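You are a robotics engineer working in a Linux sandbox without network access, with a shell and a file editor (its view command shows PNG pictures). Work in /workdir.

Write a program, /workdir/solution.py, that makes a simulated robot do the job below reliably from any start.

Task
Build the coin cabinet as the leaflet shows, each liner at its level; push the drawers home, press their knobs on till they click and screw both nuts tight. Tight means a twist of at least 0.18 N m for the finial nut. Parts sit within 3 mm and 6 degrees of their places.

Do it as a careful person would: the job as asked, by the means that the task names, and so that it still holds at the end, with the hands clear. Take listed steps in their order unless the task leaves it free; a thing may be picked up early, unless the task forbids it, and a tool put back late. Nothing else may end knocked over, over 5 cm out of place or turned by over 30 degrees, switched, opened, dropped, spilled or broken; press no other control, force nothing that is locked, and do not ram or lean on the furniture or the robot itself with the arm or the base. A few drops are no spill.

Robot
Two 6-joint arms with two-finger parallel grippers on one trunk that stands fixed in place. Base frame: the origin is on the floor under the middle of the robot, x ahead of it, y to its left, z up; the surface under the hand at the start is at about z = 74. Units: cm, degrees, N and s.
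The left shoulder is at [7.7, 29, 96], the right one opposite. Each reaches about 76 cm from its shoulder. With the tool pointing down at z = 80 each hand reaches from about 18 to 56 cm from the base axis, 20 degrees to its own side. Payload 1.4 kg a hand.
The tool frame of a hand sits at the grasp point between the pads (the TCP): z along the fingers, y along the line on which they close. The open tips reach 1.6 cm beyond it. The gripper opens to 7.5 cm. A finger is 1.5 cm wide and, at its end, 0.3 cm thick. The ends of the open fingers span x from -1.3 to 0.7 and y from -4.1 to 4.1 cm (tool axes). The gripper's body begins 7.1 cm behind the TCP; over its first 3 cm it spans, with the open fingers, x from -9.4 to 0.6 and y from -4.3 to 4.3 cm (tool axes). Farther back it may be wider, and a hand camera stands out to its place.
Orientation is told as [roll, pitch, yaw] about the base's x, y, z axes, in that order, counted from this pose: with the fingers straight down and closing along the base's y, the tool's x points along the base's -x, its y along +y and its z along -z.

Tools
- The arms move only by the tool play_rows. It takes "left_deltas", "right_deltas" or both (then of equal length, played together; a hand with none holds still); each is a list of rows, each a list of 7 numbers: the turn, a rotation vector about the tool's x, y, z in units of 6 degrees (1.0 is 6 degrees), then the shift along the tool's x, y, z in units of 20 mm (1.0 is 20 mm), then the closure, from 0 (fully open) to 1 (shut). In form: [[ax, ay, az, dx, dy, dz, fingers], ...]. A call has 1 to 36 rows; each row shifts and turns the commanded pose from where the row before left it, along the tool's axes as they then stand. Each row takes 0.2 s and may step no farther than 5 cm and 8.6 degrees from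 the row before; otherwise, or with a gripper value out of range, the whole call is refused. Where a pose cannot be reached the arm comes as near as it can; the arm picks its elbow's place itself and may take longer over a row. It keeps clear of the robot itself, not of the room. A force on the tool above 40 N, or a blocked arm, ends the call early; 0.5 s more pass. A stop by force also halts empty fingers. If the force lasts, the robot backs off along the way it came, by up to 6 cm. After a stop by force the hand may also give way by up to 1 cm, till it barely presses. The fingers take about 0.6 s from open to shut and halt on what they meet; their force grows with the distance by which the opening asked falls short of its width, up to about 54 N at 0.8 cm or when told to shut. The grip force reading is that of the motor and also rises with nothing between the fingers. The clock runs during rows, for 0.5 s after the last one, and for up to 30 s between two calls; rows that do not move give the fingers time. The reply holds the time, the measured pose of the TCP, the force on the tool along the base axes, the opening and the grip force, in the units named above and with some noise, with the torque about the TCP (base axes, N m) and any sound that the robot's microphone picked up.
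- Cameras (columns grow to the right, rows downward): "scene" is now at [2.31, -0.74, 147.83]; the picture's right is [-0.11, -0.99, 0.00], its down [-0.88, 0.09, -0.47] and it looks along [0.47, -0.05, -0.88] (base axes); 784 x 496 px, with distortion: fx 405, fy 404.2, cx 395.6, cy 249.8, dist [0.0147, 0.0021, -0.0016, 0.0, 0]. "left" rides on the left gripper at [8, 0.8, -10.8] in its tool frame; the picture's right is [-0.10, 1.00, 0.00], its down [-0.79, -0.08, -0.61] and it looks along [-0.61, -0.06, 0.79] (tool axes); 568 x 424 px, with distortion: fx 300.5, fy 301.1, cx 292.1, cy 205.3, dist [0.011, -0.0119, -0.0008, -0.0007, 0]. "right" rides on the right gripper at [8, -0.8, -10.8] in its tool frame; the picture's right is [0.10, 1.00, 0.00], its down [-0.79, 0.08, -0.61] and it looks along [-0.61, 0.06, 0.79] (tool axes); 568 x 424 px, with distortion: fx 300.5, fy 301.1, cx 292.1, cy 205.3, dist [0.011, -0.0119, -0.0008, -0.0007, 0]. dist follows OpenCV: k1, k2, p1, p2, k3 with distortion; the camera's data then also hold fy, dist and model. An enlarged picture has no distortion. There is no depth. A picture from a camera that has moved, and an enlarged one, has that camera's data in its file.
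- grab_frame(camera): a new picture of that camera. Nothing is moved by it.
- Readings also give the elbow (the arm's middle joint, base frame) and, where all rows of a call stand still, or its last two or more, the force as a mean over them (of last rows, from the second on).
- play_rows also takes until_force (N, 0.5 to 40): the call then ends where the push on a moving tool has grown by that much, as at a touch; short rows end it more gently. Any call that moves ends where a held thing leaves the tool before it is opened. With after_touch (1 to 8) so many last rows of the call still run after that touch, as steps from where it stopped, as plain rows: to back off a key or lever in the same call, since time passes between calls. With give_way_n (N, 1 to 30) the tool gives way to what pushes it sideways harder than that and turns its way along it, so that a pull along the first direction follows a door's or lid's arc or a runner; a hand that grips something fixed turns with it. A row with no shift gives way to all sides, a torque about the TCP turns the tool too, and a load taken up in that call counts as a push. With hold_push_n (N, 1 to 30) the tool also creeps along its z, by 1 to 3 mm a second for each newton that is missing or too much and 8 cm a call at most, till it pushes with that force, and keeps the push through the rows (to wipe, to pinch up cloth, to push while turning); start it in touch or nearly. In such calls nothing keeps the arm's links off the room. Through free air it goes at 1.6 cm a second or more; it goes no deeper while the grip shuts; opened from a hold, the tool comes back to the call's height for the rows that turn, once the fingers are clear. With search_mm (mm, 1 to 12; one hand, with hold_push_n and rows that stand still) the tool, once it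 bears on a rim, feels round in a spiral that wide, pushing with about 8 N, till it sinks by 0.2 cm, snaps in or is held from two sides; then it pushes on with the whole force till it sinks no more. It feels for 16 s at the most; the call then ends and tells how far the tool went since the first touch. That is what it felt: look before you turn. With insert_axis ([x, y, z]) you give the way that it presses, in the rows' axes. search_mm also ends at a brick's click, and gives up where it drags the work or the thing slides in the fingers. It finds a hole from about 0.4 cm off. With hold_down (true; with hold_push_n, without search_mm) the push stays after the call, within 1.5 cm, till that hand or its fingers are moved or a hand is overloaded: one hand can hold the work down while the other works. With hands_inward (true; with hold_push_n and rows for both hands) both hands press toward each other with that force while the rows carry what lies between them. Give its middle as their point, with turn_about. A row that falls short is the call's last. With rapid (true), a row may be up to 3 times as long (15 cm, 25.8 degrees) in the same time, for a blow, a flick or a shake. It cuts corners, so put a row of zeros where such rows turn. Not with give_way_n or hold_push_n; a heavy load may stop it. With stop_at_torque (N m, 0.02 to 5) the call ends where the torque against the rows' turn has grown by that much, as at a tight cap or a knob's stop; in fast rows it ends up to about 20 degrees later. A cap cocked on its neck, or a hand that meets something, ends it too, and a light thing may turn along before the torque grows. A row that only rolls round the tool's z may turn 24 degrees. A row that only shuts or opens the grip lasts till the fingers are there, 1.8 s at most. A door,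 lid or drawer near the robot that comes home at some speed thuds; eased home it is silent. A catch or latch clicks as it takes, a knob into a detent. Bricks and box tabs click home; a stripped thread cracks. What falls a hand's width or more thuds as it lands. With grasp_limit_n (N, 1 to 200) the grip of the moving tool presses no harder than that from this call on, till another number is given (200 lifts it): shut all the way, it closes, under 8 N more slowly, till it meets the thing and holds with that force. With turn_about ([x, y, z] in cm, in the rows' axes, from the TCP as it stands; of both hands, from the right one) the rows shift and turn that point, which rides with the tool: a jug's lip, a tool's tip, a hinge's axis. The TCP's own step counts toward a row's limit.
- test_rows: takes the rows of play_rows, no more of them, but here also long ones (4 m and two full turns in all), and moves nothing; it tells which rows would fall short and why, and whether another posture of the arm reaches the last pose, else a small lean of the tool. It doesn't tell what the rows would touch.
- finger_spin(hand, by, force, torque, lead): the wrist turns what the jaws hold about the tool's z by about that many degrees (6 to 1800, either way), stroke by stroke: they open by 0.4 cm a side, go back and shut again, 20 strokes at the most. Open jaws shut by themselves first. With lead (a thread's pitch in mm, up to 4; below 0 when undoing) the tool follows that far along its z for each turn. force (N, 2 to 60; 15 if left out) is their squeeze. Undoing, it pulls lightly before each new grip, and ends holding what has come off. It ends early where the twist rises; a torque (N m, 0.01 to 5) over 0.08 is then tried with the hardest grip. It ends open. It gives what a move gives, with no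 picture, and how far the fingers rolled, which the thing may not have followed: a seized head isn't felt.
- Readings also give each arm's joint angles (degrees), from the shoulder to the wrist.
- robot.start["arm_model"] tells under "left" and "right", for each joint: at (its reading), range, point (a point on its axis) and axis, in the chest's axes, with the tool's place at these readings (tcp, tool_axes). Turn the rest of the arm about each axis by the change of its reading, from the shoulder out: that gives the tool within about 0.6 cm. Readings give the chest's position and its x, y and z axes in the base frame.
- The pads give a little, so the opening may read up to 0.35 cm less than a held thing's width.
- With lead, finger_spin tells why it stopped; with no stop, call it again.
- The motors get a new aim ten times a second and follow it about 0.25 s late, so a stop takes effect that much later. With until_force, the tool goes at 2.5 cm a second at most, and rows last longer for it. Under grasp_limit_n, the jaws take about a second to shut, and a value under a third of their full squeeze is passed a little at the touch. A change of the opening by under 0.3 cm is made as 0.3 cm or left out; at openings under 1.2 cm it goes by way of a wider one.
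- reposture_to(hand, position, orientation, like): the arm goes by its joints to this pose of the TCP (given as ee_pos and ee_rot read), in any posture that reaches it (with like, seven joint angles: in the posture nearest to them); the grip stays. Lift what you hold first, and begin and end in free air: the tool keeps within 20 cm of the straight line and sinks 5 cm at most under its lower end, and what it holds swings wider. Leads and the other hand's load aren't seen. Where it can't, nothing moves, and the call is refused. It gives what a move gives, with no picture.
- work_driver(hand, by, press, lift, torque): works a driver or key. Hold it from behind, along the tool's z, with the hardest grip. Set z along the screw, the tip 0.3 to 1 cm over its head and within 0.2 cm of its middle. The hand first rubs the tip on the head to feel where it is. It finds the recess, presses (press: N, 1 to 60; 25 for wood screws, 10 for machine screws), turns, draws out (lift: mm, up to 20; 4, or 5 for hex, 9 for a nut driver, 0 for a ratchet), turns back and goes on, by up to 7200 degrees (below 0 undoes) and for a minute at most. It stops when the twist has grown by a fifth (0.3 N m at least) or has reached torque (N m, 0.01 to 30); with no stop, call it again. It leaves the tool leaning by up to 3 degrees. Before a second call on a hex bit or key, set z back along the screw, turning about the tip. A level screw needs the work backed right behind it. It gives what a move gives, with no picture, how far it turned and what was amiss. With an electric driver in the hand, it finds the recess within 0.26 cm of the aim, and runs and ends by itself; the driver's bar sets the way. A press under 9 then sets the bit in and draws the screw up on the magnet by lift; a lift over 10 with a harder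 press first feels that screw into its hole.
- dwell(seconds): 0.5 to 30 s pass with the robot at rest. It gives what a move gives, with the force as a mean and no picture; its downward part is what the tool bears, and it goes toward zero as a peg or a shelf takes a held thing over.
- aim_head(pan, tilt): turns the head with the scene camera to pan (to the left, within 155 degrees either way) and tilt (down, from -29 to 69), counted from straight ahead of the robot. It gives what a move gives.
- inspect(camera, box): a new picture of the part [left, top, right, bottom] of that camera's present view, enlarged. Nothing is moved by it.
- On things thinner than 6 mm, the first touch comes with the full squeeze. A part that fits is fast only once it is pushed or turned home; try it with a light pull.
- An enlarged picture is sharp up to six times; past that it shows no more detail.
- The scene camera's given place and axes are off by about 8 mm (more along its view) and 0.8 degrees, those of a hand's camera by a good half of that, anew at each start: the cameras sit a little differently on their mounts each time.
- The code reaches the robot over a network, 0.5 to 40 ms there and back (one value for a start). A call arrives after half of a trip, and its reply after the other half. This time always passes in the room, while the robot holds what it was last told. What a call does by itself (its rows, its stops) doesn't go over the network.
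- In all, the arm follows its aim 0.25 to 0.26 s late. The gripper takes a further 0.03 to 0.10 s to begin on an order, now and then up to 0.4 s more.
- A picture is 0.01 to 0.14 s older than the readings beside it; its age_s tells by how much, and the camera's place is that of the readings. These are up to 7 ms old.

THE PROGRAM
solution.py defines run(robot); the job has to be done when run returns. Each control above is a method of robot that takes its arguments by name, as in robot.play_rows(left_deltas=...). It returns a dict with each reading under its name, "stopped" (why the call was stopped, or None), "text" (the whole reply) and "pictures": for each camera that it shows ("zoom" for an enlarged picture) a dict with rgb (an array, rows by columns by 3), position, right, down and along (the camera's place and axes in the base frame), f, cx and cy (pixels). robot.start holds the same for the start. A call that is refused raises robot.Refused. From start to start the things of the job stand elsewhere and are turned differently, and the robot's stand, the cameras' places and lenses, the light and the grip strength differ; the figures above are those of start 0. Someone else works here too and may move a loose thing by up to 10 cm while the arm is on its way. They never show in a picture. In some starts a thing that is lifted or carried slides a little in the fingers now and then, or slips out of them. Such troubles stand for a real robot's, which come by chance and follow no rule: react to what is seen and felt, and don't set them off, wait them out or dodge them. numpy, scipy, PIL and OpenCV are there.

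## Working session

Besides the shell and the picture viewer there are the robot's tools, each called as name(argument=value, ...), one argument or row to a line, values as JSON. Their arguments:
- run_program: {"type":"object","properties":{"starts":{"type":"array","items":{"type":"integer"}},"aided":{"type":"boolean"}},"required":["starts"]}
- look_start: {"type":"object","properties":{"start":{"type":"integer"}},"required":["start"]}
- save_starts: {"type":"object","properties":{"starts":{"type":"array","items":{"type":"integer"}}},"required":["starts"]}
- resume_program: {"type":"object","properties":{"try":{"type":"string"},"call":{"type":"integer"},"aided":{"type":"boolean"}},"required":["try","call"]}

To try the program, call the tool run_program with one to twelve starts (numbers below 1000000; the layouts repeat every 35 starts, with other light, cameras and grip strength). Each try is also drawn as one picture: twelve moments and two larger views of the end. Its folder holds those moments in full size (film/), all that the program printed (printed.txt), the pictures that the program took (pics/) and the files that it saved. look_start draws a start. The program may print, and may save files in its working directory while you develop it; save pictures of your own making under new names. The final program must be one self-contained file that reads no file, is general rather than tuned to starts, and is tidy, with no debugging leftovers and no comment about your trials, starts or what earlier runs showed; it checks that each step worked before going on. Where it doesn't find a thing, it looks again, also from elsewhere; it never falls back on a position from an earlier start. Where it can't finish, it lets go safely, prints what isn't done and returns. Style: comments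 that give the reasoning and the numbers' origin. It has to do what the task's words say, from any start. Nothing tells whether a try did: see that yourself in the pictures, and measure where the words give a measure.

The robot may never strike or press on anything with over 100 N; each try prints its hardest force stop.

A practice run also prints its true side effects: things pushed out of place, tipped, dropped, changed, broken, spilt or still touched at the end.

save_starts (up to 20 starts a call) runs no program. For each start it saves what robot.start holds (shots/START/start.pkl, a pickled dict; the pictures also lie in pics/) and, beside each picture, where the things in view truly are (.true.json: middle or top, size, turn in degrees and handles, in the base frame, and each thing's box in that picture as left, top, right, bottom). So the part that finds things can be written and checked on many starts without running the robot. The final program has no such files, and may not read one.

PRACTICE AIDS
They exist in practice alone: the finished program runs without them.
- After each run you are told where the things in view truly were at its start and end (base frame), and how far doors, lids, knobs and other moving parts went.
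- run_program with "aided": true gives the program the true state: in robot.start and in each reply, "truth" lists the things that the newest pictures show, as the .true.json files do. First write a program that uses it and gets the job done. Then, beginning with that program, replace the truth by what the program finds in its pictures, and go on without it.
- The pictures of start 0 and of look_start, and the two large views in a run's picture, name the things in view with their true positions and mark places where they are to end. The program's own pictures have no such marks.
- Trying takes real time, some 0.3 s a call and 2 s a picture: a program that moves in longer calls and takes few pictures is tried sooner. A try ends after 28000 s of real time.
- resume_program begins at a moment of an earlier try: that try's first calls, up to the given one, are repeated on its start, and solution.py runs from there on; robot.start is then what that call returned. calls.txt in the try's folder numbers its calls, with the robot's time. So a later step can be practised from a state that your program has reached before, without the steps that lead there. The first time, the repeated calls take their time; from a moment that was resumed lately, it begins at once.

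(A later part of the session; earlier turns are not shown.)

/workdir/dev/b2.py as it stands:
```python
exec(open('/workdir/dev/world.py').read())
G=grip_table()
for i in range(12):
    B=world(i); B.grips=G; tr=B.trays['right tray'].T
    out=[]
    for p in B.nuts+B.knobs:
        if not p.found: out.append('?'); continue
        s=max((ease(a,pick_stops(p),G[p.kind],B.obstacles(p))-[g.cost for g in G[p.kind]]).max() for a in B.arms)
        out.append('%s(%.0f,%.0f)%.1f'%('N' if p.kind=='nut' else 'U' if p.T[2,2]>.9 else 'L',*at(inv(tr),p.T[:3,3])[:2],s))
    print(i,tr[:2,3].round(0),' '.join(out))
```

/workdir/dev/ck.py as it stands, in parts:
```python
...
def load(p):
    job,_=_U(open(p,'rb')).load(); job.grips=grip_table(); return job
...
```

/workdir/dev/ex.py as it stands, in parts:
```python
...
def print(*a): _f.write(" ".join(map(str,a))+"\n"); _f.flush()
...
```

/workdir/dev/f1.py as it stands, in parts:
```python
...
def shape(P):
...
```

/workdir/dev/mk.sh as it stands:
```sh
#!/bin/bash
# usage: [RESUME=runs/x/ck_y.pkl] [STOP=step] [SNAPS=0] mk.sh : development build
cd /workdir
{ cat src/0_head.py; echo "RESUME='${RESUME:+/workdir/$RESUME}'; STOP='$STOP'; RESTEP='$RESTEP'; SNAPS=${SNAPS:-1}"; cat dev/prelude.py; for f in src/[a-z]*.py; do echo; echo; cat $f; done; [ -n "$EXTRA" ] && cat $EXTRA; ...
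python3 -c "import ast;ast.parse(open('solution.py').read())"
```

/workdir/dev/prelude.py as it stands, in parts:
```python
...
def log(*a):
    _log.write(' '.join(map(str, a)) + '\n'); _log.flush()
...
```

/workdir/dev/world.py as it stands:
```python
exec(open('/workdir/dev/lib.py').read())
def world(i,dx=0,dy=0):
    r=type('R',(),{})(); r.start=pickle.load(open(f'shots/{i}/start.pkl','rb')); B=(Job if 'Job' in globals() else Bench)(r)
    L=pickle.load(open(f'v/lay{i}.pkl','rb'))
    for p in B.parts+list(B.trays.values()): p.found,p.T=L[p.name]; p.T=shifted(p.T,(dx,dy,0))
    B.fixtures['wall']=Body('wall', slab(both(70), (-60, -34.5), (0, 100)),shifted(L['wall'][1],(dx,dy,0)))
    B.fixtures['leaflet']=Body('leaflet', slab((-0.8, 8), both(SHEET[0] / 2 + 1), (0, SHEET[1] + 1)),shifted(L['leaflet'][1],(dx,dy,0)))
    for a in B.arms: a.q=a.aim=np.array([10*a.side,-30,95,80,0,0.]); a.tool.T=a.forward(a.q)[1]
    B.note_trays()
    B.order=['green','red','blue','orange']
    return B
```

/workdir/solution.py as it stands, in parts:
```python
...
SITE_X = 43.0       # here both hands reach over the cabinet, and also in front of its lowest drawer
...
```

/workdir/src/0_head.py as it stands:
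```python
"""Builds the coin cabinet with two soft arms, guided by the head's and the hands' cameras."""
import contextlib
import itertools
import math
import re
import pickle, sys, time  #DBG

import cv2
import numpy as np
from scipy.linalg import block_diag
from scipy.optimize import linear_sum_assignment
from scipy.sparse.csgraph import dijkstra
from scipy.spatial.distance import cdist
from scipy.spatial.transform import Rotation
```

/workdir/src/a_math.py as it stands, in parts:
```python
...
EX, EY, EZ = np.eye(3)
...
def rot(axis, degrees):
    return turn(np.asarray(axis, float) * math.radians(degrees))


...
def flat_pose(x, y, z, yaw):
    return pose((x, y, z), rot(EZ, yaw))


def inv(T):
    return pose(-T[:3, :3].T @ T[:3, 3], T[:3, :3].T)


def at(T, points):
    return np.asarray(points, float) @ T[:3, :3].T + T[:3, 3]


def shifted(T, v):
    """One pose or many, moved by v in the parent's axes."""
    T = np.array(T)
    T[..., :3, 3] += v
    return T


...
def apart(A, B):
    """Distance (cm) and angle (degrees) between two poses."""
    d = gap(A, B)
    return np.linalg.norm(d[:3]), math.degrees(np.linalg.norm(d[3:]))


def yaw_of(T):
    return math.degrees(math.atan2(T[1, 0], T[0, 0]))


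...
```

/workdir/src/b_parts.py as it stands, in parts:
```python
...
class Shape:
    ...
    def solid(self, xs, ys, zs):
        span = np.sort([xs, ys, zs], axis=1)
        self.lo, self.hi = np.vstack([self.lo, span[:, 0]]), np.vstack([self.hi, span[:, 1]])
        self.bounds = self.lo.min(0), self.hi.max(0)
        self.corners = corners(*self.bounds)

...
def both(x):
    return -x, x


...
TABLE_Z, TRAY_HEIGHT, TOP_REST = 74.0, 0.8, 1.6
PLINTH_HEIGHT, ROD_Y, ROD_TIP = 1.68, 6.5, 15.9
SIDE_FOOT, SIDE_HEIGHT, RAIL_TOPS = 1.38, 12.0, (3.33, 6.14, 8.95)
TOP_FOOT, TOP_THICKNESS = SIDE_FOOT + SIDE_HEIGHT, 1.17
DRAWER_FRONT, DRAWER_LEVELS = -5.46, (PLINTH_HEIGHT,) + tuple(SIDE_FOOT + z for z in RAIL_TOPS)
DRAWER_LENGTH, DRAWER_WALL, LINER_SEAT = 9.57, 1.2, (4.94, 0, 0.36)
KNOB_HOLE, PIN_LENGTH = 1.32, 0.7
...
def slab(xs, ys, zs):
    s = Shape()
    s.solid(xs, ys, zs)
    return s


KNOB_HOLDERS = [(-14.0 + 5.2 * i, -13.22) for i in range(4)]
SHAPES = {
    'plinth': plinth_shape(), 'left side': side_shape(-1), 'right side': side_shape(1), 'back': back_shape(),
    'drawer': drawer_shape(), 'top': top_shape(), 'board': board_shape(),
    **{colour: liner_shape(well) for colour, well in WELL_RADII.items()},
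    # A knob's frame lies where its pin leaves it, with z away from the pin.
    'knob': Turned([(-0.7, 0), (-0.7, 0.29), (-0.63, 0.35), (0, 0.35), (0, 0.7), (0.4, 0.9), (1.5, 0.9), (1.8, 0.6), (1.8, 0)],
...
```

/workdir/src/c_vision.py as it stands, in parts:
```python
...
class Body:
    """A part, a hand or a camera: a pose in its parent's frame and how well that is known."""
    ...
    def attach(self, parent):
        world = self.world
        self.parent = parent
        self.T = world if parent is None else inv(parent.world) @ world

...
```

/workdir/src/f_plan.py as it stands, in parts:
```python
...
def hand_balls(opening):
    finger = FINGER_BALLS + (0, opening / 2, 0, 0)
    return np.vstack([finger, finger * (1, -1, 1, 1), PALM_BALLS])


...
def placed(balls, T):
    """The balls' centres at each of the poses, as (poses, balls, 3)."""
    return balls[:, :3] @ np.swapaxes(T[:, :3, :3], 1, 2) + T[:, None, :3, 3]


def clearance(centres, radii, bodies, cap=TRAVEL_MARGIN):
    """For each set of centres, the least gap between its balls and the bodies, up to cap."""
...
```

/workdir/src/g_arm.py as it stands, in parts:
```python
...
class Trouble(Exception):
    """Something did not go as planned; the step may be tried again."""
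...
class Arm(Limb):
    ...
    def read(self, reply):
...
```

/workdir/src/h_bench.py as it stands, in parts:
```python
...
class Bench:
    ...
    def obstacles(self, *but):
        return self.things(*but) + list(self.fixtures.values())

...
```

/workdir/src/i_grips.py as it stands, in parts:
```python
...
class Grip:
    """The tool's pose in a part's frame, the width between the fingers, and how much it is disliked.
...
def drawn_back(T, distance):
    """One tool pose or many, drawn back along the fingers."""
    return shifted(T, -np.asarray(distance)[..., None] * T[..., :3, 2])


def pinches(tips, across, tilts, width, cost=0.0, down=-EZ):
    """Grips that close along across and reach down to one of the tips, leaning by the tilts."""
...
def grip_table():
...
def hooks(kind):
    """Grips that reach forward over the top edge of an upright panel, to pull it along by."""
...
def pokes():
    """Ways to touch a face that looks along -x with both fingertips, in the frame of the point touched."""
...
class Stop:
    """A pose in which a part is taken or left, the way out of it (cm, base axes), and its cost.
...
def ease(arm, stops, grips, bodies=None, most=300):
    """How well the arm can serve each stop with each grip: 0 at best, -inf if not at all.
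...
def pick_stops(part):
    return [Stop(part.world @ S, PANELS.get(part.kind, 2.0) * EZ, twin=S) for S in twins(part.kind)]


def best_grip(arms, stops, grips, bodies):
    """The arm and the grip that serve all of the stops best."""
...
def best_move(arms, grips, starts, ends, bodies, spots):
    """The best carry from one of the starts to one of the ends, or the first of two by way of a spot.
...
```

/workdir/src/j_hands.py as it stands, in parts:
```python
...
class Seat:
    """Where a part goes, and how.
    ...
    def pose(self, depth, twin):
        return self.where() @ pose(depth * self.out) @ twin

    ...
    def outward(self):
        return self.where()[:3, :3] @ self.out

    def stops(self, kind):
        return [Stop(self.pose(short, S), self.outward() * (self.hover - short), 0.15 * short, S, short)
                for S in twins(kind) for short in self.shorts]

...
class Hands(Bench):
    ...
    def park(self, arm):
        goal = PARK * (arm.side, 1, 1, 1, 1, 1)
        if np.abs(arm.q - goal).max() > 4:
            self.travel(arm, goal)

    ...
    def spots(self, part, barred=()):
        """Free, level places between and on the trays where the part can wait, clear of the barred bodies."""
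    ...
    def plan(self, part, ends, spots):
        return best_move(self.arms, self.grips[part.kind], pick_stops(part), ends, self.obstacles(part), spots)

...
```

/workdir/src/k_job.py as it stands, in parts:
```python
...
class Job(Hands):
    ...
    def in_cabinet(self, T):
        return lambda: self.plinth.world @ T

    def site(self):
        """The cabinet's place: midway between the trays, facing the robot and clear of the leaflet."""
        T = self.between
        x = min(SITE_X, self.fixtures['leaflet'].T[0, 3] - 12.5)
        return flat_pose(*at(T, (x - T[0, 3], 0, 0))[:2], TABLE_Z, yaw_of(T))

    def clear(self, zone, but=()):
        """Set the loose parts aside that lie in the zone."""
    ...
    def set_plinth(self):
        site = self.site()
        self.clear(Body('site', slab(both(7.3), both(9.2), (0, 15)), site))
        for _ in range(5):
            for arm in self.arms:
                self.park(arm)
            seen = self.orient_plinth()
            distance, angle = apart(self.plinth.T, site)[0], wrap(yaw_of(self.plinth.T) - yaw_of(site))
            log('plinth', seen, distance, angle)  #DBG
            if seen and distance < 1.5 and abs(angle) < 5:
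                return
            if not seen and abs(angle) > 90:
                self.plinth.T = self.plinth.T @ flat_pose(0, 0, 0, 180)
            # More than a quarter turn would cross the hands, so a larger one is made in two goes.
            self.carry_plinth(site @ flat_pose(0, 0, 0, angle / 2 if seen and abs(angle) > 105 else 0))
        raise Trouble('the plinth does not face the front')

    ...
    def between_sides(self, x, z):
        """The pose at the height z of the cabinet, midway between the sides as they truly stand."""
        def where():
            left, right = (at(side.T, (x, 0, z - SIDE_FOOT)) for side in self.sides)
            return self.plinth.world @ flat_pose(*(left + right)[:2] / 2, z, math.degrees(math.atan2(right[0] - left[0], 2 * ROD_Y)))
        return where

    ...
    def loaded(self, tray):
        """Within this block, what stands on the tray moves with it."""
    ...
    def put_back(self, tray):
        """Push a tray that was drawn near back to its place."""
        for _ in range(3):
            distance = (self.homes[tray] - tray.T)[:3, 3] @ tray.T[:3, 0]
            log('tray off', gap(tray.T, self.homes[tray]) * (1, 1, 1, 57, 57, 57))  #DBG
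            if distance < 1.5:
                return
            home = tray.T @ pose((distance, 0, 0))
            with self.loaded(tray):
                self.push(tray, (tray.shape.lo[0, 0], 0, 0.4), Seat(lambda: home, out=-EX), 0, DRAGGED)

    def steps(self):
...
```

```bash
cd /workdir && cat > dev/b3.py <<'E'
exec(open('/workdir/dev/world.py').read())
G=grip_table()
import sys
def table(kind,tips,leans,w):
    out=[]
    for grip in pinches(tips,EX,leans,w):
        def room(opening,ds):
            balls=hand_balls(opening); T=np.array([drawn_back(grip.T,d) for d in ds])
            return clearance(placed(balls,T),balls[:,3],[Body(kind,SHAPES[kind])])
        backs=np.arange(2.8,7,.5); c=room(0,backs)>.7
        if c.any() and room(w+.8,(0,1,2)).min()>.1: grip.back=backs[c.argmax()]; out.append(grip)
    return out
gb=table('back',[(0,y,9.6) for y in (-3,-1.5,0,1.5,3)],np.arange(-60,61,5),.5)
gd=table('board',[(0,y,2.3) for y in (-2.5,0,2.5)],np.arange(-60,61,5),.6)
for i,dx,dy in ((0,0,-5),(0,0,0),(0,5,0),(0,5,5),(0,5,15),(0,-10,5)):
  for sx in (40,43):
    B=world(i,dx,dy); SITE_X=sx; B.plinth.T=B.site()
    for s,y in zip(B.sides,(ROD_Y,-ROD_Y)): s.parent=B.plinth; s.T=pose((0,y,SIDE_FOOT))
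    drop=TOP_FOOT-PLINTH_HEIGHT
    for p,g,seat,tray in ((B.back,gb,Seat(B.in_cabinet(pose((4.81,0,PLINTH_HEIGHT))),{}, (drop,drop-.53)),'left tray'),(B.board,gd,Seat(B.in_cabinet(pose((4.78,0,TOP_FOOT+0.5))),{},(0.7,)),'right tray')):
        tray=B.trays[tray]; row=[]; x0=p.T[:2,3].round()
        if p is B.board: B.top.parent=B.plinth; B.top.T=pose((0,0,TOP_FOOT))
        for d in range(0,13,2):
            m=best_move(B.arms,g,pick_stops(p),seat.stops(p.kind),B.obstacles(p),list)
            row.append('%5.1f/%2.0f'%(m.score,math.degrees(math.acos(-m.grip.T[2,2]))) if m else '   --   ')
            with B.loaded(tray): tray.T=shifted(tray.T,(-2,0,0))
        print(dx,dy,sx,p.name,x0,*row)
E
python3 dev/b3.py
```

```text
0 -5 40 back [58. 22.]    --       --     -1.2/45  -0.6/50  -0.5/50  -0.4/50  -0.4/50
0 -5 40 board [ 59. -44.]    --       --     -1.1/15  -0.6/20  -0.7/20  -0.8/15  -0.7/15
0 -5 43 back [58. 22.]    --       --     -2.1/50  -1.2/55  -0.8/55  -0.7/55  -0.7/55
0 -5 43 board [ 59. -44.]    --       --     -2.1/20  -1.1/25  -1.1/ 5  -0.8/10  -0.6/15
0 0 40 back [58. 27.]    --       --     -1.7/40  -0.9/40  -0.6/40  -0.5/40  -0.4/40
0 0 40 board [ 59. -39.]    --     -3.0/20  -0.9/25  -0.5/25  -0.6/25  -0.6/25  -0.6/25
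0 0 43 back [58. 27.]    --       --       --     -1.8/45  -1.3/45  -0.9/50  -0.9/45
0 0 43 board [ 59. -39.]    --       --     -2.1/30  -1.1/25  -1.2/30  -1.3/30  -1.2/25
5 0 40 back [63. 27.]    --       --       --       --     -3.2/35  -1.2/40  -0.7/40
5 0 40 board [ 64. -39.]    --       --       --       --     -1.6/20  -0.5/20  -0.5/25
5 0 43 back [63. 27.]    --       --       --       --       --     -2.5/45  -1.5/45
5 0 43 board [ 64. -39.]    --       --       --       --     -3.6/25  -1.3/30  -1.2/30
5 5 40 back [63. 32.]    --       --       --       --     -1.3/35  -0.6/40  -0.4/40
5 5 40 board [ 64. -34.]    --       --       --       --     -1.5/30  -0.5/30  -0.5/35
5 5 43 back [63. 32.]    --       --       --       --     -2.0/40  -1.0/40  -0.7/45
5 5 43 board [ 64. -34.]    --       --       --       --     -3.2/35  -1.3/40  -1.0/40
5 15 40 back [63. 42.]    --       --       --     -1.2/50  -0.4/50  -0.3/45  -0.2/45
5 15 40 board [ 64. -24.]    --       --       --     -3.6/45  -1.0/50  -0.5/45  -0.5/45
5 15 43 back [63. 42.]    --       --       --     -1.2/55  -0.4/50  -0.3/50  -0.3/50
5 15 43 board [ 64. -24.]    --       --       --       --     -1.7/55  -0.9/55  -1.0/55
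-10 5 40 back [48. 32.]  -0.3/40  -0.3/40  -0.3/35  -0.3/35  -0.3/35  -0.3/35  -0.3/35
-10 5 40 board [ 49. -34.]  -0.6/30  -0.6/30  -0.7/30  -0.7/30  -0.8/30  -0.9/30  -1.1/30
-10 5 43 back [48. 32.]  -0.3/40  -0.3/40  -0.3/40  -0.3/40  -0.3/40  -0.4/40  -0.4/40
-10 5 43 board [ 49. -34.]  -0.8/35  -0.8/35  -0.9/35  -1.0/35  -1.1/35  -1.2/35  -1.4/35
```

```bash
cd /workdir && dev/pa <<'E'
@@ i_
<<<<
    leans = range(-75, 76, 15)
====
    leans, fine = range(-75, 76, 15), range(-60, 61, 5)
>>>>
<<<<
        'back': pinches([(0, y, 9.4) for y in (-3, 0, 3)], EX, leans, 0.5),
====
        'back': pinches([(0, y, 9.6) for y in (-3, -1.5, 0, 1.5, 3)], EX, fine, 0.5),
>>>>
<<<<
        'board': pinches([(0, y, 2.3) for y in (-2.5, 0, 2.5)], EX, leans[1:-1], 0.6),
====
        'board': pinches([(0, y, 2.3) for y in (-2.5, 0, 2.5)], EX, fine, 0.6),
>>>>
E
cat > dev/b4.py <<'E'
exec(open('/workdir/dev/world.py').read())
G=grip_table()
def best(B,kind,stops,but=()):
    s=[(ease(a,stops,G[kind],B.obstacles(*but),1000)-[g.cost for g in G[kind]]).max(0) for a in B.arms]
    return '/'.join('%.1f(%d)'%(x.max(),(x>-2).sum()) if np.isfinite(x.max()) else '--' for x in s)
for dy in (-5,15):
  for sx,yaw in ((38,0),(40,0),(43,0),(40,25),(40,45),(38,90),(40,-25)):
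    B=world(0,0,dy); SITE_X=sx; B.plinth.T=B.site()@flat_pose(0,0,0,yaw); C=B.plinth.T; out=[]
    for p in [*B.liners.values(),*B.knobs]: p.found=False
    def fix(p,T): p.parent=B.plinth; p.T=T; p.found=True
    for s,y in zip(B.sides,(ROD_Y,-ROD_Y)):
        T=pose((0,y,SIDE_FOOT)); out.append('S '+best(B,s.kind,Seat(B.in_cabinet(T),{},(14.5,)).stops(s.kind),[s])); fix(s,T)
    T=pose((4.81,0,PLINTH_HEIGHT)); out.append('B '+best(B,'back',Seat(B.in_cabinet(T),{},(11.7,)).stops('back'),[B.back])); fix(B.back,T)
    for d in B.drawers: d.found=False
    for k,(d,z) in enumerate(zip(B.drawers,DRAWER_LEVELS)):
        if k in (0,3): out.append('D '+best(B,'drawer',Seat(B.in_cabinet(pose((DRAWER_FRONT,0,z+.5))),{},(DRAWER_LENGTH,),-EX,(1.5,2.5,3.3)).stops('drawer'),[d]))
        fix(d,pose((DRAWER_FRONT,0,z)))
    for k in (0,3):
        seat=Seat(B.in_cabinet(pose((DRAWER_FRONT,0,DRAWER_LEVELS[k]+KNOB_HOLE),rot(EY,-90))),{},(.7,))
        out.append('K '+best(B,'knob',seat.stops('knob')))
    T=pose((0,0,TOP_FOOT)); out.append('T '+best(B,'top',Seat(B.in_cabinet(T),{},(2.5,)).stops('top'),[B.top])); fix(B.top,T)
    G['nut']=[g for g in G['nut'] if g.T[2,2]<-.99]
    for y in both(ROD_Y): out.append('N '+best(B,'nut',Seat(B.in_cabinet(pose((0,y,TOP_FOOT+1.17))),{},(1.4,)).stops('nut')))
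    print(dy,sx,yaw,' | '.join(out))
E
python3 dev/b4.py
```

```text
-5 38 0 S -0.1(7)/-0.1(7) | S -0.4(3)/-0.1(9) | B -0.2(56)/-0.2(108) | D -1.5(1)/-1.6(1) | D -0.3(27)/-0.3(34) | K --/-- | K -1.2(2)/-2.7(0) | T -0.1(8)/-0.1(11) | N --/-0.6(2) | N -0.8(2)/-0.8(2)
-5 40 0 S -0.1(10)/-0.1(10) | S -0.4(3)/-0.1(13) | B -0.2(46)/-0.2(100) | D -1.5(1)/-1.5(1) | D -0.3(26)/-0.3(33) | K -2.2(0)/-- | K -1.4(3)/-2.6(0) | T -0.1(8)/-0.1(12) | N --/-0.6(2) | N -1.0(2)/-1.0(2)
-5 43 0 S -0.1(11)/-0.2(11) | S -0.4(5)/-0.1(14) | B -0.4(30)/-0.2(76) | D -1.5(1)/-1.5(1) | D -0.3(24)/-0.3(33) | K -0.8(1)/-0.8(1) | K -0.8(6)/-0.8(3) | T -0.2(6)/-0.1(11) | N --/-0.7(2) | N -1.6(2)/-1.7(2)
-5 40 25 S -0.3(8)/-0.1(10) | S --/-0.1(12) | B -0.1(68)/-- | D -1.5(1)/-1.5(1) | D -0.3(20)/-0.3(57) | K -0.9(2)/-1.2(1) | K -0.3(3)/-1.3(2) | T -0.1(10)/-0.1(15) | N --/-0.6(2) | N -0.8(2)/-0.7(2)
-5 40 45 S --/-0.1(12) | S --/-0.1(13) | B -0.1(76)/-- | D -1.5(1)/-1.5(1) | D -0.3(14)/-0.3(54) | K -1.4(1)/-1.0(1) | K -0.3(3)/-0.7(3) | T -0.1(4)/-0.1(15) | N --/-0.7(2) | N -0.8(2)/-0.6(2)
-5 38 90 S -0.1(9)/-0.1(20) | S -0.4(5)/-0.3(21) | B -0.1(78)/-0.1(86) | D --/-1.5(1) | D -1.3(4)/-0.3(28) | K --/-0.8(3) | K -0.9(2)/-0.5(9) | T -0.1(8)/-0.0(13) | N --/-1.0(2) | N -0.8(2)/-0.6(2)
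-5 40 -25 S -0.1(11)/-0.3(15) | S -0.2(6)/-0.2(20) | B --/-0.1(94) | D -1.5(1)/-1.5(1) | D -0.3(41)/-0.3(25) | K -0.8(1)/-0.8(3) | K -1.1(2)/-0.5(5) | T -0.2(9)/-0.0(14) | N --/-0.6(2) | N -2.0(0)/-1.3(2)
15 38 0 S -0.1(9)/-- | S -0.1(9)/-0.2(5) | B -0.2(138)/-0.3(32) | D -1.7(1)/-1.5(1) | D -0.2(41)/-0.3(21) | K --/-- | K --/-0.9(2) | T -0.0(14)/-0.2(5) | N -0.6(2)/-- | N -0.6(2)/--
15 40 0 S -0.1(11)/-- | S -0.1(13)/-0.3(8) | B -0.2(124)/-0.4(24) | D -1.6(1)/-1.5(1) | D -0.2(43)/-0.3(20) | K --/-2.0(0) | K -3.2(0)/-1.0(3) | T -0.1(14)/-0.2(5) | N -0.7(2)/-- | N -0.6(2)/--
15 43 0 S -0.1(12)/-- | S -0.1(13)/-0.2(8) | B -0.3(82)/-1.0(8) | D -1.5(1)/-1.5(1) | D -0.3(45)/-0.3(18) | K -0.8(1)/-0.8(1) | K -0.8(3)/-0.8(6) | T -0.1(13)/-0.2(4) | N -0.8(2)/-- | N -0.6(2)/--
15 40 25 S -0.1(14)/-0.4(1) | S -0.2(20)/-0.2(9) | B -0.1(104)/-- | D -1.6(1)/-1.5(1) | D -0.3(29)/-0.3(26) | K -0.8(3)/-0.8(1) | K -0.7(5)/-1.1(3) | T -0.0(12)/-0.3(6) | N -0.7(2)/-- | N -0.6(2)/--
15 40 45 S -0.3(24)/-0.2(8) | S -0.6(5)/-0.2(9) | B -0.1(108)/-- | D -1.5(1)/-1.5(1) | D -0.3(25)/-0.7(36) | K -1.0(3)/-0.8(1) | K -0.3(9)/-0.6(4) | T -0.0(16)/-0.3(3) | N -0.8(2)/-- | N -0.6(2)/--
15 38 90 S -0.2(14)/-0.2(10) | S -0.3(10)/-0.3(5) | B -0.1(108)/-- | D -1.5(1)/-1.5(1) | D -0.3(25)/-0.3(19) | K -1.3(1)/-0.8(1) | K -0.3(3)/-0.6(7) | T -0.0(14)/-0.2(5) | N -0.7(2)/-- | N -0.5(2)/--
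15 40 -25 S -0.1(12)/-- | S -0.1(9)/-- | B --/-0.2(46) | D -2.1(0)/-1.5(1) | D -0.2(57)/-0.3(14) | K -3.6(0)/-1.4(1) | K -1.3(2)/-0.3(3) | T -0.1(17)/-0.2(3) | N -0.6(2)/-2.5(0) | N -0.6(2)/--
```

```bash
cd /workdir && cat > dev/b5.py <<'E'
exec(open('/workdir/dev/world.py').read())
G=grip_table()
tilts=list(range(5,81,5))
K=[]
for t in tilts:
  for s in (1,-1):
    for g in pinches([(-0.62,0,1.2)],EY,(s*t,),1.8,down=-EX):
        if g.T[2,2]<0: K.append(g)
def al(g): return round(math.degrees(math.acos(-g.T[2,2])))*(1 if g.T[2,0]<0 else -1)  # + : camera toward the pin
for dy in (-5,5,15):
  for sx,yaw in ((40,0),(43,0),(46,0),(41,-10),(43,-10),(41,-20),(41,-30),(41,-45)):
    B=world(0,0,dy); SITE_X=sx; B.plinth.T=B.site()@flat_pose(0,0,0,yaw); C=B.plinth.T; out=[]
    for p in [*B.liners.values(),*B.knobs]: p.found=False
    def fix(p,T): p.parent=B.plinth; p.T=T; p.found=True
    for s,y in zip(B.sides,(ROD_Y,-ROD_Y)): fix(s,pose((0,y,SIDE_FOOT)))
    fix(B.back,pose((4.81,0,PLINTH_HEIGHT)))
    for k,(d,z) in enumerate(zip(B.drawers,DRAWER_LEVELS)): fix(d,pose((DRAWER_FRONT,0,z)))
    for k in (0,1,3):
        seat=Seat(B.in_cabinet(pose((DRAWER_FRONT,0,DRAWER_LEVELS[k]+KNOB_HOLE),rot(EY,-90))),{},(.7,))
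        s=ease(B.right,seat.stops('knob'),K,B.obstacles(),2000).max(0)
        out.append(' '.join(str(a) for a in sorted({al(g) for g,x in zip(K,s) if x>-1.3})))
    print(dy,sx,yaw,' | '.join(out))
E
python3 dev/b5.py
```

```text
-5 40 0  |  | 
-5 43 0 -35 | -40 -35 -30 -25 | -40 -35 -30 -25 -20 -15
-5 46 0 -35 | -40 -35 -30 -25 -20 | -40 -35 -30 -25 -20 -15 -10
-5 41 -10 -35 | -30 | 45 50
-5 43 -10 -35 | -40 -35 -30 -25 -20 45 50 | -40 -35 -30 -25 -20 -15 45
-5 41 -20 -35 50 55 70 75 80 85 | -40 -35 -30 -25 45 50 55 70 75 80 85 | -40 -20 -15 40 45 50 55 70 75 80 85
-5 41 -30 -35 45 50 55 65 70 75 80 85 | -40 -35 -30 -25 40 45 50 55 65 70 75 80 85 | -40 -35 -30 -25 35 40 45 50 55 65 70 75 80 85
-5 41 -45 45 50 55 65 70 75 80 85 | 30 35 40 45 50 55 65 70 75 80 85 | 25 30 35 40 45 50 55 65 70 75 80 85
5 40 0  |  | 85
5 43 0 -35 | -40 -35 -30 -25 | -40 -35 -30 -25 -20 -15 80 85
5 46 0 -35 | -40 -35 -30 -25 -20 | -40 -35 -30 -25 -20 -15 -10 50 75 80
5 41 -10 -35 70 75 80 | -30 70 75 80 85 | 45 50 55 70 75 80 85
5 43 -10 -35 50 75 | -40 -35 -30 -25 45 50 75 80 85 | -40 -35 -30 -25 -20 -15 40 45 50 70 75 80 85
5 41 -20 -35 50 55 70 75 80 85 | -40 -35 -30 -25 50 55 70 75 80 85 | 50 55 70 75 80 85
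5 41 -30 -35 45 50 55 65 70 75 80 85 | -40 -35 -30 45 50 55 65 70 75 80 85 | -40 -35 45 50 55 65 70 75 80 85
5 41 -45 65 70 75 80 85 | 50 55 65 70 75 80 85 | 50 55 65 70 75 80 85
15 40 0  | 80 85 | 70 75 80 85
15 43 0 -35 | -40 -35 -30 -25 70 75 80 85 | -40 -35 -30 -25 -20 50 70 75 80 85
15 46 0 -35 | -40 -35 -30 -25 -20 75 80 85 | -40 -35 -30 -25 -20 -15 -10 40 45 50 70 75 80 85
15 41 -10 -35 70 75 80 85 | 70 75 80 85 | 55 70 75 80 85
15 43 -10 -35 50 55 70 75 80 | -40 -35 -30 50 55 70 75 80 85 | -40 -35 -30 -25 50 55 70 75 80 85
15 41 -20 65 70 75 | 65 70 75 80 85 | 65 70 75 80 85
15 41 -30 70 75 | 65 70 75 80 85 | 65 70 75 80 85
15 41 -45  | 75 80 85 | 75 80 85
```

```bash
cd /workdir && cat > dev/b6.py <<'E'
exec(open('/workdir/dev/world.py').read())
G=grip_table(); g=G['drawer']
def nm(x): return '(%.1f,%.0f)%s%+d%s'%(*x.T[:2,3],'X' if abs(x.T[0,1])>.9 else 'Y',round(math.degrees(math.asin(x.T[1,2] if abs(x.T[0,1])>.9 else x.T[0,2]))), '+' if x.T[:2,0].sum()>0 else '-')
for dy in (-5,5,15):
  for sx,yaw in ((40,0),(41,{-5:-28,5:-18,15:-11}[dy])):
    B=world(0,0,dy); SITE_X=sx; B.plinth.T=B.site()@flat_pose(0,0,0,yaw); C=B.plinth.T; out=[]
    for p in [*B.liners.values(),*B.knobs,*B.drawers]: p.found=False
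    def fix(p,T): p.parent=B.plinth; p.T=T; p.found=True
    for s,y in zip(B.sides,(ROD_Y,-ROD_Y)): fix(s,pose((0,y,SIDE_FOOT)))
    fix(B.back,pose((4.81,0,PLINTH_HEIGHT)))
    d,z=B.drawers[0],DRAWER_LEVELS[0]
    for short in (1.5,3.3,4.5):
      for a in B.arms:
        st=Seat(B.in_cabinet(pose((DRAWER_FRONT,0,z+.5))),{},(DRAWER_LENGTH,),-EX,(short,)).stops('drawer')
        s0=ease(a,st,g)[0]; s=ease(a,st,g,B.obstacles(d),1000)[0]
        print(dy,yaw,short,a.name[0],(s0>-1).sum(),' '.join('%s:%.1f'%(nm(x),v+.15*short) for x,v in sorted(zip(g,s),key=lambda e:-e[1])[:7] if v>-9))
E
python3 dev/b6.py
```

```text
-5 0 1.5 l 40 
-5 0 1.5 r 55 
-5 0 3.3 l 40 (0.4,-3)X-45+:-0.8
-5 0 3.3 r 56 (0.4,3)X+45-:-0.8
-5 0 4.5 l 42 (0.4,-2)X-30+:-0.1 (0.4,-4)X-30+:-0.4 (0.4,-3)X-45+:-0.6 (0.4,2)X-15+:-1.3 (0.4,5)X-60+:-1.4
-5 0 4.5 r 56 (0.4,2)X+30-:-0.1 (0.4,4)X+30-:-0.4 (0.4,3)X+45-:-0.6 (0.4,-2)X+15-:-1.3 (0.4,-5)X+60-:-1.7
-5 -28 1.5 l 64 
-5 -28 1.5 r 60 
-5 -28 3.3 l 65 (0.4,-3)X-45+:-0.8
-5 -28 3.3 r 59 (0.4,3)X+45-:-0.8
-5 -28 4.5 l 64 (0.4,-2)X-30+:-0.1 (0.4,-4)X-30+:-0.4 (0.4,-3)X-45+:-0.6 (0.4,2)X-15+:-1.3
-5 -28 4.5 r 57 (0.4,2)X+30-:-0.1 (0.4,4)X+30-:-0.4 (0.4,3)X+45-:-0.6 (0.4,-2)X+15-:-1.3
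5 0 1.5 l 53 
5 0 1.5 r 44 
5 0 3.3 l 54 (0.4,-3)X-45+:-0.8
5 0 3.3 r 45 (0.4,3)X+45-:-0.8
5 0 4.5 l 53 (0.4,-2)X-30+:-0.1 (0.4,-4)X-30+:-0.4 (0.4,-3)X-45+:-0.6 (0.4,2)X-15+:-1.3 (0.4,5)X-60+:-1.6
5 0 4.5 r 45 (0.4,2)X+30-:-0.1 (0.4,4)X+30-:-0.4 (0.4,3)X+45-:-0.6 (0.4,-2)X+15-:-1.3 (0.4,-5)X+60-:-1.5
5 -18 1.5 l 75 
5 -18 1.5 r 45 
5 -18 3.3 l 73 (0.4,-3)X-45+:-0.8
5 -18 3.3 r 46 (0.4,3)X+45-:-0.8
5 -18 4.5 l 72 (0.4,-2)X-30+:-0.1 (0.4,-4)X-30+:-0.4 (0.4,-3)X-45+:-0.6 (0.4,2)X-15+:-1.3 (0.4,5)X-60+:-2.2
5 -18 4.5 r 45 (0.4,2)X+30-:-0.1 (0.4,4)X+30-:-0.4 (0.4,3)X+45-:-0.6 (0.4,-2)X+15-:-1.3
15 0 1.5 l 70 
15 0 1.5 r 29 
15 0 3.3 l 69 (0.4,-3)X-45+:-0.8
15 0 3.3 r 30 (0.4,3)X+45-:-0.8
15 0 4.5 l 67 (0.4,-2)X-30+:-0.1 (0.4,-4)X-30+:-0.4 (0.4,-3)X-45+:-0.6 (0.4,2)X-15+:-1.3 (0.4,5)X-60+:-1.7
15 0 4.5 r 30 (0.4,2)X+30-:-0.1 (0.4,4)X+30-:-0.4 (0.4,3)X+45-:-0.6 (0.4,-2)X+15-:-1.3 (0.4,-5)X+60-:-1.4
15 -11 1.5 l 80 
15 -11 1.5 r 27 
15 -11 3.3 l 79 (0.4,-3)X-45+:-0.8
15 -11 3.3 r 27 (0.4,3)X+45-:-0.8
15 -11 4.5 l 76 (0.4,-2)X-30+:-0.1 (0.4,-4)X-30+:-0.4 (0.4,-3)X-45+:-0.6 (0.4,2)X-15+:-1.3
15 -11 4.5 r 28 (0.4,2)X+30-:-0.1 (0.4,4)X+30-:-0.4 (0.4,3)X+45-:-0.6 (0.4,-2)X+15-:-1.3 (0.4,-5)X+60-:-1.4
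```

```bash
cd /workdir && ls shots | wc -l; ls shots/0 shots/0/pics; python3 - <<'E'
import json,glob
for i in range(35):
    T={}
    for f in glob.glob(f'shots/{i}/**/*.true.json',recursive=True):
        d=json.load(open(f)); d=d if isinstance(d,list) else d.get('things',d)
        for t in d:
            k=t.get('name'); p=t.get('middle') or t.get('top')
            if 'nut' in k or 'board' in k or 'cent' in k: T[(k.split()[-1][:3],round(p[0]),round(p[1]))]=1
    print(i,sorted(T))
E
```

```text
35
shots/0:
pics
start.pkl

shots/0/pics:
000_left.json
000_left.png
000_left.true.json
000_right.json
000_right.png
000_right.true.json
000_scene.json
000_scene.png
000_scene.true.jsonTraceback (most recent call last):
  File "<stdin>", line 8, in <module>
TypeError: 'NoneType' object is not subscriptable
```

```bash
cd /workdir && python3 - <<'E'
import json,glob
d=json.load(open('shots/0/pics/000_scene.true.json')); print(str(d)[:700])
for i in range(35):
    T={}
    for f in glob.glob(f'shots/{i}/**/*.true.json',recursive=True):
        d=json.load(open(f)); d=d if isinstance(d,list) else d.get('things',d)
        for t in d:
            k=t.get('name'); p=t.get('middle') or t.get('top') or t.get('centre') or [v for v in t.values() if isinstance(v,list) and len(v)==3][0]
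            if 'nut' in k or 'board' in k: T[(k.split()[-1][:1],round(p[0]),round(p[1]))]=1
    print(i,*sorted(T),end=' | ')
E
```

```text
{'time_s': 0.0, 'things': [{'name': 'cabinet plinth', 'centre': [51.1, -2.7, 82.0], 'size': [17.0, 13.2, 15.9], 'yaw': -92.0, 'tilt': 0, 'foot_top_z': [74.0, 89.9], 'box': [343, 169, 425, 247]}, {'name': 'cabinet side', 'centre': [52.9, 35.8, 80.8], 'size': [1.9, 11.0, 12.0], 'yaw': 179.0, 'tilt': 0, 'foot_top_z': [74.8, 86.8], 'box': [154, 187, 229, 230]}, {'name': 'cabinet side', 'centre': [52.6, 17.8, 80.8], 'size': [1.9, 11.0, 12.0], 'yaw': 179.0, 'tilt': 180, 'foot_top_z': [74.8, 86.8], 'box': [308, 207, 313, 219]}, {'name': 'cabinet back', 'centre': [58.2, 26.8, 80.5], 'size': [11.5, 0.5, 11.5], 'yaw': -91.0, 'tilt': 0, 'foot_top_z': [74.8, 86.3], 'box': [202, 167, 243, 200]}, {'name':
0 ('b', 59, -39) | 1 ('b', 64, -39) | 2 ('b', 49, -24) | 3 ('b', 59, -39) | 4 ('b', 59, -24) | 5 ('b', 59, -44) | 6 ('b', 59, -28) | 7 ('b', 59, -34) | 8 ('b', 59, -34) | 9 ('b', 54, -34) | 10 ('b', 59, -29) | 11 ('b', 54, -29) | 12 ('b', 64, -39) | 13 ('b', 58, -29) | 14 ('b', 54, -34) | 15 ('b', 59, -44) | 16 ('b', 64, -24) | 17 ('b', 54, -39) | 18 ('b', 59, -24) | 19 ('b', 54, -24) | 20 ('b', 54, -34) | 21 ('b', 64, -44) | 22 ('b', 54, -39) | 23 ('b', 64, -29) | 24 ('b', 54, -23) | 25 ('b', 64, -29) | 26 ('b', 59, -44) | 27 ('b', 54, -29) | 28 ('b', 59, -39) | 29 ('b', 64, -29) | 30 ('b', 59, -24) | 31 ('b', 59, -29) | 32 ('b', 54, -34) | 33 ('b', 64, -44) | 34 ('b', 64, -29) | 
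```

```bash
cd /workdir && python3 dev/b2.py; python3 - <<'E'
exec(open('/workdir/dev/world.py').read())
for i in (0,5,9,10):
    B=world(i); print(i,[n.T[:3,3].round(1) for n in B.nuts],B.board.T[:2,3].round(1),B.fixtures['leaflet'].T[:2,3].round(1), round(yaw_of(B.fixtures['leaflet'].T)))
E
```

```text
0 [ 43. -29.] N(28,-10)-inf N(6,-5)-0.5 L(-13,-16)-1.7 L(13,-21)-0.6 U(-9,-13)-0.4 L(-8,5)-0.7
1 [ 49. -29.] N(9,-12)-0.4 N(11,-6)-0.4 L(4,-19)-0.5 U(-8,-13)-0.5 U(-14,-13)-0.4 L(3,-14)-inf
2 [ 35. -14.] N(9,-12)-0.6 N(8,-4)-0.5 L(1,-20)-0.6 L(0,-12)-1.0 U(-4,-13)-0.5 U(-14,-13)-0.5
3 [ 42. -30.] N(9,-12)-0.5 N(8,-3)-0.4 L(-18,-11)-inf L(-4,-14)-inf L(-8,-11)-1.1 U(-14,-13)-0.4
4 [ 43. -14.] N(9,-12)-0.6 N(10,-4)-0.5 U(2,-13)-0.4 U(-3,-13)-0.4 U(-9,-13)-0.5 U(-14,-13)-0.5
5 [ 43. -35.] N(26,-10)-inf N(12,-5)-0.5 L(4,-16)-0.7 L(5,-13)-0.5 L(7,-10)-0.7 L(11,-9)-0.6
6 [ 43. -18.] N(8,-12)-0.5 N(6,-7)-0.5 L(9,-22)-0.6 L(-2,-19)-0.7 L(-11,-13)-inf U(-9,-13)-0.5
7 [ 42. -25.] N(8,-12)-0.4 N(11,-4)-0.5 L(6,-21)-0.6 L(-11,-19)-0.7 L(-7,-13)-1.1 U(-14,-13)-0.5
8 [ 43. -24.] N(9,-12)-0.5 N(11,-7)-0.6 L(7,-25)-0.5 L(-11,-12)-1.0 U(2,-13)-0.4 U(-14,-13)-0.4
9 [ 39. -25.] N(29,-11)-0.6 N(7,-4)-0.5 L(21,-15)-0.8 L(12,-13)-0.7 L(-5,-12)-0.9 U(-14,-13)-0.5
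10 [ 44. -19.] N(32,-11)-inf N(12,-6)-0.4 L(1,-13)-0.8 L(-7,-11)-inf U(-14,-13)-0.5 L(-14,6)-0.8
11 [ 37. -20.] N(13,-13)-1.0 N(9,-4)-0.4 L(-8,-16)-0.7 L(15,-9)-inf L(10,-13)-0.4 L(-11,-13)-inf
0 [array([ 71.3, -39.7,  74. ]), array([ 49.3, -34. ,  74.8])] [ 58.8 -38.9] [63.7  0.4] -2
5 [array([ 69.4, -44.6,  74. ]), array([ 54.8, -40. ,  74.8])] [ 58.4 -44.3] [63.6 -5.3] 1
9 [array([ 67.9, -35.7,  74. ]), array([ 46.6, -29. ,  74.8])] [ 54.5 -34. ] [60.1  2.8] -1
10 [array([ 76. , -29.9,  74. ]), array([ 56.5, -24.5,  74.8])] [ 59.7 -28.5] [66.2  0.7] -4
```

```bash
cd /workdir && dev/pa <<'E'
@@ b_
<<<<
                             + [((x - 1.02, x + 1.02), (y - 1.02, y + 1.02), 0.68) for x, y in KNOB_HOLDERS]),
}
====
                             + [((x - 1.02, x + 1.02), (y - 1.02, y + 1.02), 0.68) for x, y in KNOB_HOLDERS]),
}
# The top lies on battens.
SHAPES['right tray'].solid((4.9, 16.7), (-0.6, 15.0), (TRAY_HEIGHT, TOP_REST - 0.05))
>>>>
@@ i_
<<<<
        'nut': pinches(…
        **dict
====
        # At the end of its reach the hand lies so flat that its camera leaves only the nut's upper part to hold.
        'nut': pinches([(0, 0, 0.35)], EY, (-45, -30, 0, 30, 45), 2.6) + pinches([(-0.3, 0, 0.75)], EY, (49, 53), 2.6, 1),
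        # A knob is taken from the side at which it may lie uppermost.
        'knob': pinches([(-0.62, 0, 1.2)], EY, (-55, -50, -45, -40, -35, -25, -15, 0, 15), 1.8, down=-EX),
        **dict
>>>>
@@ j_
<<<<
    def carry_plinth(self, goal):
====
    def carry_plinth(self, goal, height):
>>>>
<<<<
        The hands keep their bearing, each on its own side; the rods roll between the pads.
====
        The hands hold the rods at the height and keep their bearing; the rods roll between the pads.
>>>>
<<<<
midway[1, 1]), 12.5)
====
midway[1, 1]), height)
>>>>
<<<<
(TABLE_Z + 12.5 - arm
====
(TABLE_Z + height - arm
>>>>
@@ k_
<<<<
SITE_X = 43.0 …
DRAGGED
====
SITE_X = 40.0       # here both hands reach over the cabinet, and also in front of its lowest drawer
PANEL_X = 51.0      # as far out as this the fingers still close square on a panel that faces the robot
DRAGGED
>>>>
<<<<
abs(angle) > 105 else 0))
        raise Trouble('the plinth does not face the front')
====
abs(angle) > 105 else 0), 12.5)
        raise Trouble('the plinth does not face the front')

    def turned_site(self):
        """The hand rolls by 118 degrees at most. For its camera to pass over the cabinet when it brings a
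        knob, the front has to be turned by some 60 degrees from the line to the right shoulder."""
        T = shifted(self.site(), 1.5 * EX)
        x, y, _ = T[:3, 3] - self.right.base
        return flat_pose(*T[:3, 3], math.degrees(math.atan2(y, x)) - 63)

    def turn_cabinet(self):
        site = self.turned_site()
        self.clear(Body('site', slab(both(7.6), both(9.5), (0, 15)), site))
        for _ in range(2):
            distance, angle = apart(self.plinth.T, site)
            log('cabinet', distance, angle)  #DBG
            if distance < 1.5 and angle < 5:
                return
            for arm in self.arms:
                self.park(arm)
            self.carry_plinth(site, ROD_TIP - 0.6)
>>>>
<<<<
        upright = [g for g…            arm, grip = best_grip(self.arms, [Stop(panel.T, pull)]
====
        for _ in range(3):
            distance = panel.T[0, 3] - PANEL_X
            log('DRAW', distance)  #DBG
            if distance < 1.5 or abs(at(inv(tray.T), panel.middle)[0] - 15.2) > 1:
                return
            # The soft arm stays about a centimetre behind.
            pull = -(distance + 1) * tray.T[:3, 0]
            arm, grip = best_grip(self.arms, [Stop(panel.T, pull)]
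>>>>
<<<<
    def put_back(self, tray):
        """Push a tray that was drawn near back to its place."""
====
    def put_back(self, tray):
        """Push a tray that was drawn near back to its place, by the holder of the panel."""
        point = (14.38, 0, 2.3) if tray.kind == 'left tray' else (14.3, -5.6, 1.4)
>>>>
<<<<
(tray.shape.lo[0, 0], 0, 0.4), Seat
====
point, Seat
>>>>
<<<<
('left tray', lambda: self.put_back(self.trays['left tray']))]
====
('left tray', lambda: self.put_back(self.trays['left tray'])),
                 ('turn', self.turn_cabinet)]
>>>>
@@ h_
<<<<
for y in (7.5, -7.5)]
====
for y in both(7.5)]
>>>>
E
cat > dev/b1.py <<'E'
# dry planning of the whole job
exec(open('/workdir/dev/world.py').read())
G=grip_table()
def dry(B):
    B.grips=G; B.plinth.T=B.site(); out=[]
    B.drawers.sort(key=lambda d:(round(at(inv(B.between),d.T[:3,3])[0]/8),d.T[1,3]))
    def draw(tray,panel):
        d=panel.T[0,3]-PANEL_X
        if d<1.5: return
        try: best_grip(B.arms,[Stop(panel.T,-EX*(d+1))],hooks(panel.kind),B.obstacles(panel))
        except Trouble: out.append('NO HOOK')
        with B.loaded(tray): tray.T=shifted(tray.T,-EX*d)
    def back(tray):
        d=apart(tray.T,B.homes[tray])[0]
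        with B.loaded(tray): tray.T=B.homes[tray]
        point = (14.38, 0, 2.3) if tray.kind == 'left tray' else (14.3, -5.6, 1.4)
        try: d>1.5 and best_grip(B.arms,[Stop(tray.T@pose(point)@pose((-.4,0,0)),-EX*(d+1))],pokes(),B.obstacles())
        except Trouble: out.append('NO POKE')
    def place(p,T,host): p.parent=None; p.T=T; p.attach(host)
    def go(p,seat,host):
        r=p.name[:1].upper()+':'
        for _ in range(3):
            ends=seat.stops(p.kind); m=B.plan(p,ends,lambda:B.spots(p)) if p.found else None
            if m is None: r+='NONE'; break
            r+=f'{m.arm.name[0]}{-m.score:.1f}'
            if m.end in ends: break
            p.T=m.end.T; r+='>'
        out.append(r); p.found=True; place(p,shifted(seat.where(),-seat.sink*EZ),host)
    def aside(p,spots):
        m=B.plan(p,spots,list); out.append('aside '+(f'{m.arm.name[0]}{-m.score:.1f}' if m else 'NONE'))
        if m: p.T=m.end.T
    def push(body,point,seat,*a):
        try: best_grip(B.arms,[Stop(seat.pose(.4,pose(point)),seat.outward()*5)],pokes(),B.obstacles())
        except Trouble: out.append('NO PUSH')
    B.fit_part=go; B.draw_near=draw; B.put_back=back; B.set_aside=aside
    B.push_home=lambda d,z: push(d,(0,0,1.3),Seat(B.between_sides(DRAWER_FRONT,z),out=-EX))
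    def carry(goal,h):
        for arm in B.arms:
            grips=[Grip(pose(R=rot(EZ,-arm.side*hd)@rot(EY,90+dip)),.5,0,3.3) for hd in range(10,81,10) for dip in (15,30,45)]
            try: best_grip([arm],[Stop(pose(at(T,(0,arm.side*ROD_Y,h))),3.5*EZ) for T in (B.plinth.T,goal)],grips,B.obstacles(B.plinth))
            except Trouble: out.append('NO CARRY')
        B.plinth.T=goal
    B.carry_plinth=carry; B.park=lambda a:None
    if 'extra' in globals(): extra(B,out,go)
    for n,s in B.steps()[2:]:
        try: s()
        except Trouble as e: out.append('TROUBLE '+str(e))
    if not any(n=='top' for n,s in B.steps()):
        for k,d in zip(B.knobs,B.drawers): go(k,Seat(lambda:d.world@pose((0,0,KNOB_HOLE),rot(EY,-90)),{},(.7,)),d)
        go(B.top,Seat(B.in_cabinet(pose((0,0,TOP_FOOT))),{},(2.5,)),B.plinth)
        draw(B.trays['right tray'],B.board)
        for n,y in zip(B.nuts,both(ROD_Y)): go(n,Seat(B.in_cabinet(pose((0,y,TOP_FOOT+1.17))),{},(1.4,)),B.plinth)
        go(B.board,Seat(B.in_cabinet(pose((4.78,0,TOP_FOOT+0.3))),{},(0.9,)),B.plinth); back(B.trays['right tray'])
    return ' '.join(out)
import sys
for i in map(int,sys.argv[1:]):
    t=time.time(); B=world(i); print(i,B.between[:2,3].round(),dry(B),'%.0fs'%(time.time()-t),flush=True)
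E
(python3 dev/b1.py 0 1 2 3 4 5 > v/o1.txt 2>&1 & python3 dev/b1.py 6 7 8 9 10 11 > v/o2.txt 2>&1; wait); cat v/o1.txt v/o2.txt
```

```text
0 [43. -1.] L:l0.5 R:r0.4 B:l0.7 G:r0.2 D:r0.9 aside l3.0 R:r0.2 D:l0.3 aside l3.0 B:r0.2 D:l0.3 aside l3.0 O:r0.3 D:l0.3 K:NONE K:NONE K:r1.1 K:r1.7 T:r0.1 N:r1.2 N:r0.9 B:r0.4 14s
1 [49. -1.] L:l0.5 R:r0.5 B:l0.5 aside r6.5 G:r1.9 D:r2.0 aside l7.0 R:r0.3 D:l5.1>r0.3 aside l3.8 B:r3.8>l0.3 D:l0.3 aside l3.8 O:r3.9>l0.3 D:l0.3 K:r5.9>r1.9 K:r1.2 K:r1.1 K:r6.5>r1.1 T:r0.2 N:r0.8 N:r0.8 B:r0.4 20s
2 [35. 14.] L:l3.2>l0.2 R:l0.2 B:l0.2 G:l0.2 D:l5.4>r0.9 R:l0.4 D:l1.7 B:l1.3 D:l0.4 O:l0.2 D:l0.3 K:r6.7>r1.9 K:l2.9 K:r2.4 K:r3.0 T:r0.2 N:r1.0 N:l0.9 B:r0.3 11s
3 [43. -2.] L:l0.5 R:r0.4 B:l0.7 G:r0.2 D:l0.9 R:l2.1 D:l0.8 aside l3.2 B:r0.3 D:l0.3 aside l3.2 O:r3.8>l0.3 D:l0.3 K:NONE K:NONE K:r6.4>r1.2 K:r1.0 T:r0.1 N:r0.8 N:r0.8 B:r0.4 14s
4 [43. 14.] L:l3.3>l0.2 R:l0.2 B:l0.3 G:l2.4 D:l2.3 R:l0.2 D:l1.5 B:l2.2 D:l0.4 O:l1.5 D:l0.3 K:r1.2 K:r1.3 K:r2.2 K:r2.5 T:r0.2 N:r1.0 N:l1.0 B:r0.4 8s
5 [45. -6.] L:l0.3 R:r0.3 B:l0.5 G:r0.2 D:r0.9 R:r1.3 D:l0.4 aside l3.1 B:r4.4>l0.9 D:l0.3 aside l3.1 O:r3.9>l0.3 D:r0.3 K:r6.5>r1.8 K:r1.9 K:r1.7 K:r2.0 T:r0.1 N:r1.2 N:r0.8 B:r0.5 11s
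6 [43. 10.] L:l1.3 R:l0.3 B:l0.2 G:r1.1 D:l1.0 R:l0.2 D:l2.0 B:l1.4 D:l0.3 O:l0.3 D:l0.3 K:r6.4>r2.3 K:r2.3 K:NONE K:r1.8 T:r0.2 N:r0.9 N:r0.9 B:r0.4 10s
7 [43.  3.] L:l0.9 R:l1.5 B:l0.4 G:r0.3 D:l0.9 R:l0.2 D:l2.0 aside l3.4 B:r3.8>l0.2 D:l0.3 O:l0.3 D:l0.4 K:r6.5>r1.9 K:r2.2 K:NONE K:r1.3 T:r0.1 N:r0.8 N:r0.9 B:r0.3 12s
8 [44.  4.] L:l0.9 R:l1.0 B:l0.4 G:r0.3 D:l0.9 R:l0.7 D:l2.4 aside l3.5 B:r3.8>l0.2 D:l0.3 O:l0.3 D:l0.4 K:r6.0>r1.9 K:r2.8 K:r1.5 K:r1.3 T:r0.1 N:r0.8 N:r0.9 B:r0.3 13s
9 [39.  4.] L:l0.9 R:l1.4 B:l0.4 G:r0.3 D:l1.0 R:l0.2 D:l2.6 aside l0.4 B:r0.2 D:l0.3 aside l0.4 O:r3.8>r0.2 D:l0.3 K:r6.3>r1.9 K:r1.7 K:r2.4 K:r1.3 T:r0.1 N:r0.9 N:r0.9 B:r0.4 13s
10 [44.  9.] L:l1.3 R:l0.3 B:l0.2 aside r0.4 G:r2.0 D:l1.0 R:l1.3 D:l2.0 B:l2.0 D:l0.3 O:l0.3 D:l0.3 K:r6.9>r2.2 K:NONE K:r2.3 K:r1.7 T:r0.2 N:r3.6 N:r0.8 B:r0.4 11s
11 [38.  8.] L:l1.1 R:l0.3 B:l0.3 G:l0.4 D:l1.0 R:l0.2 D:l2.2 B:l1.3 D:l0.3 aside l0.8 O:r3.8>l0.2 D:l0.3 K:r2.1 K:NONE K:r1.8 K:NONE T:r0.1 N:r1.3 N:r0.8 B:r0.3 10s
```

```bash
cd /workdir && dev/mk.sh
```

```text
(no output)
```

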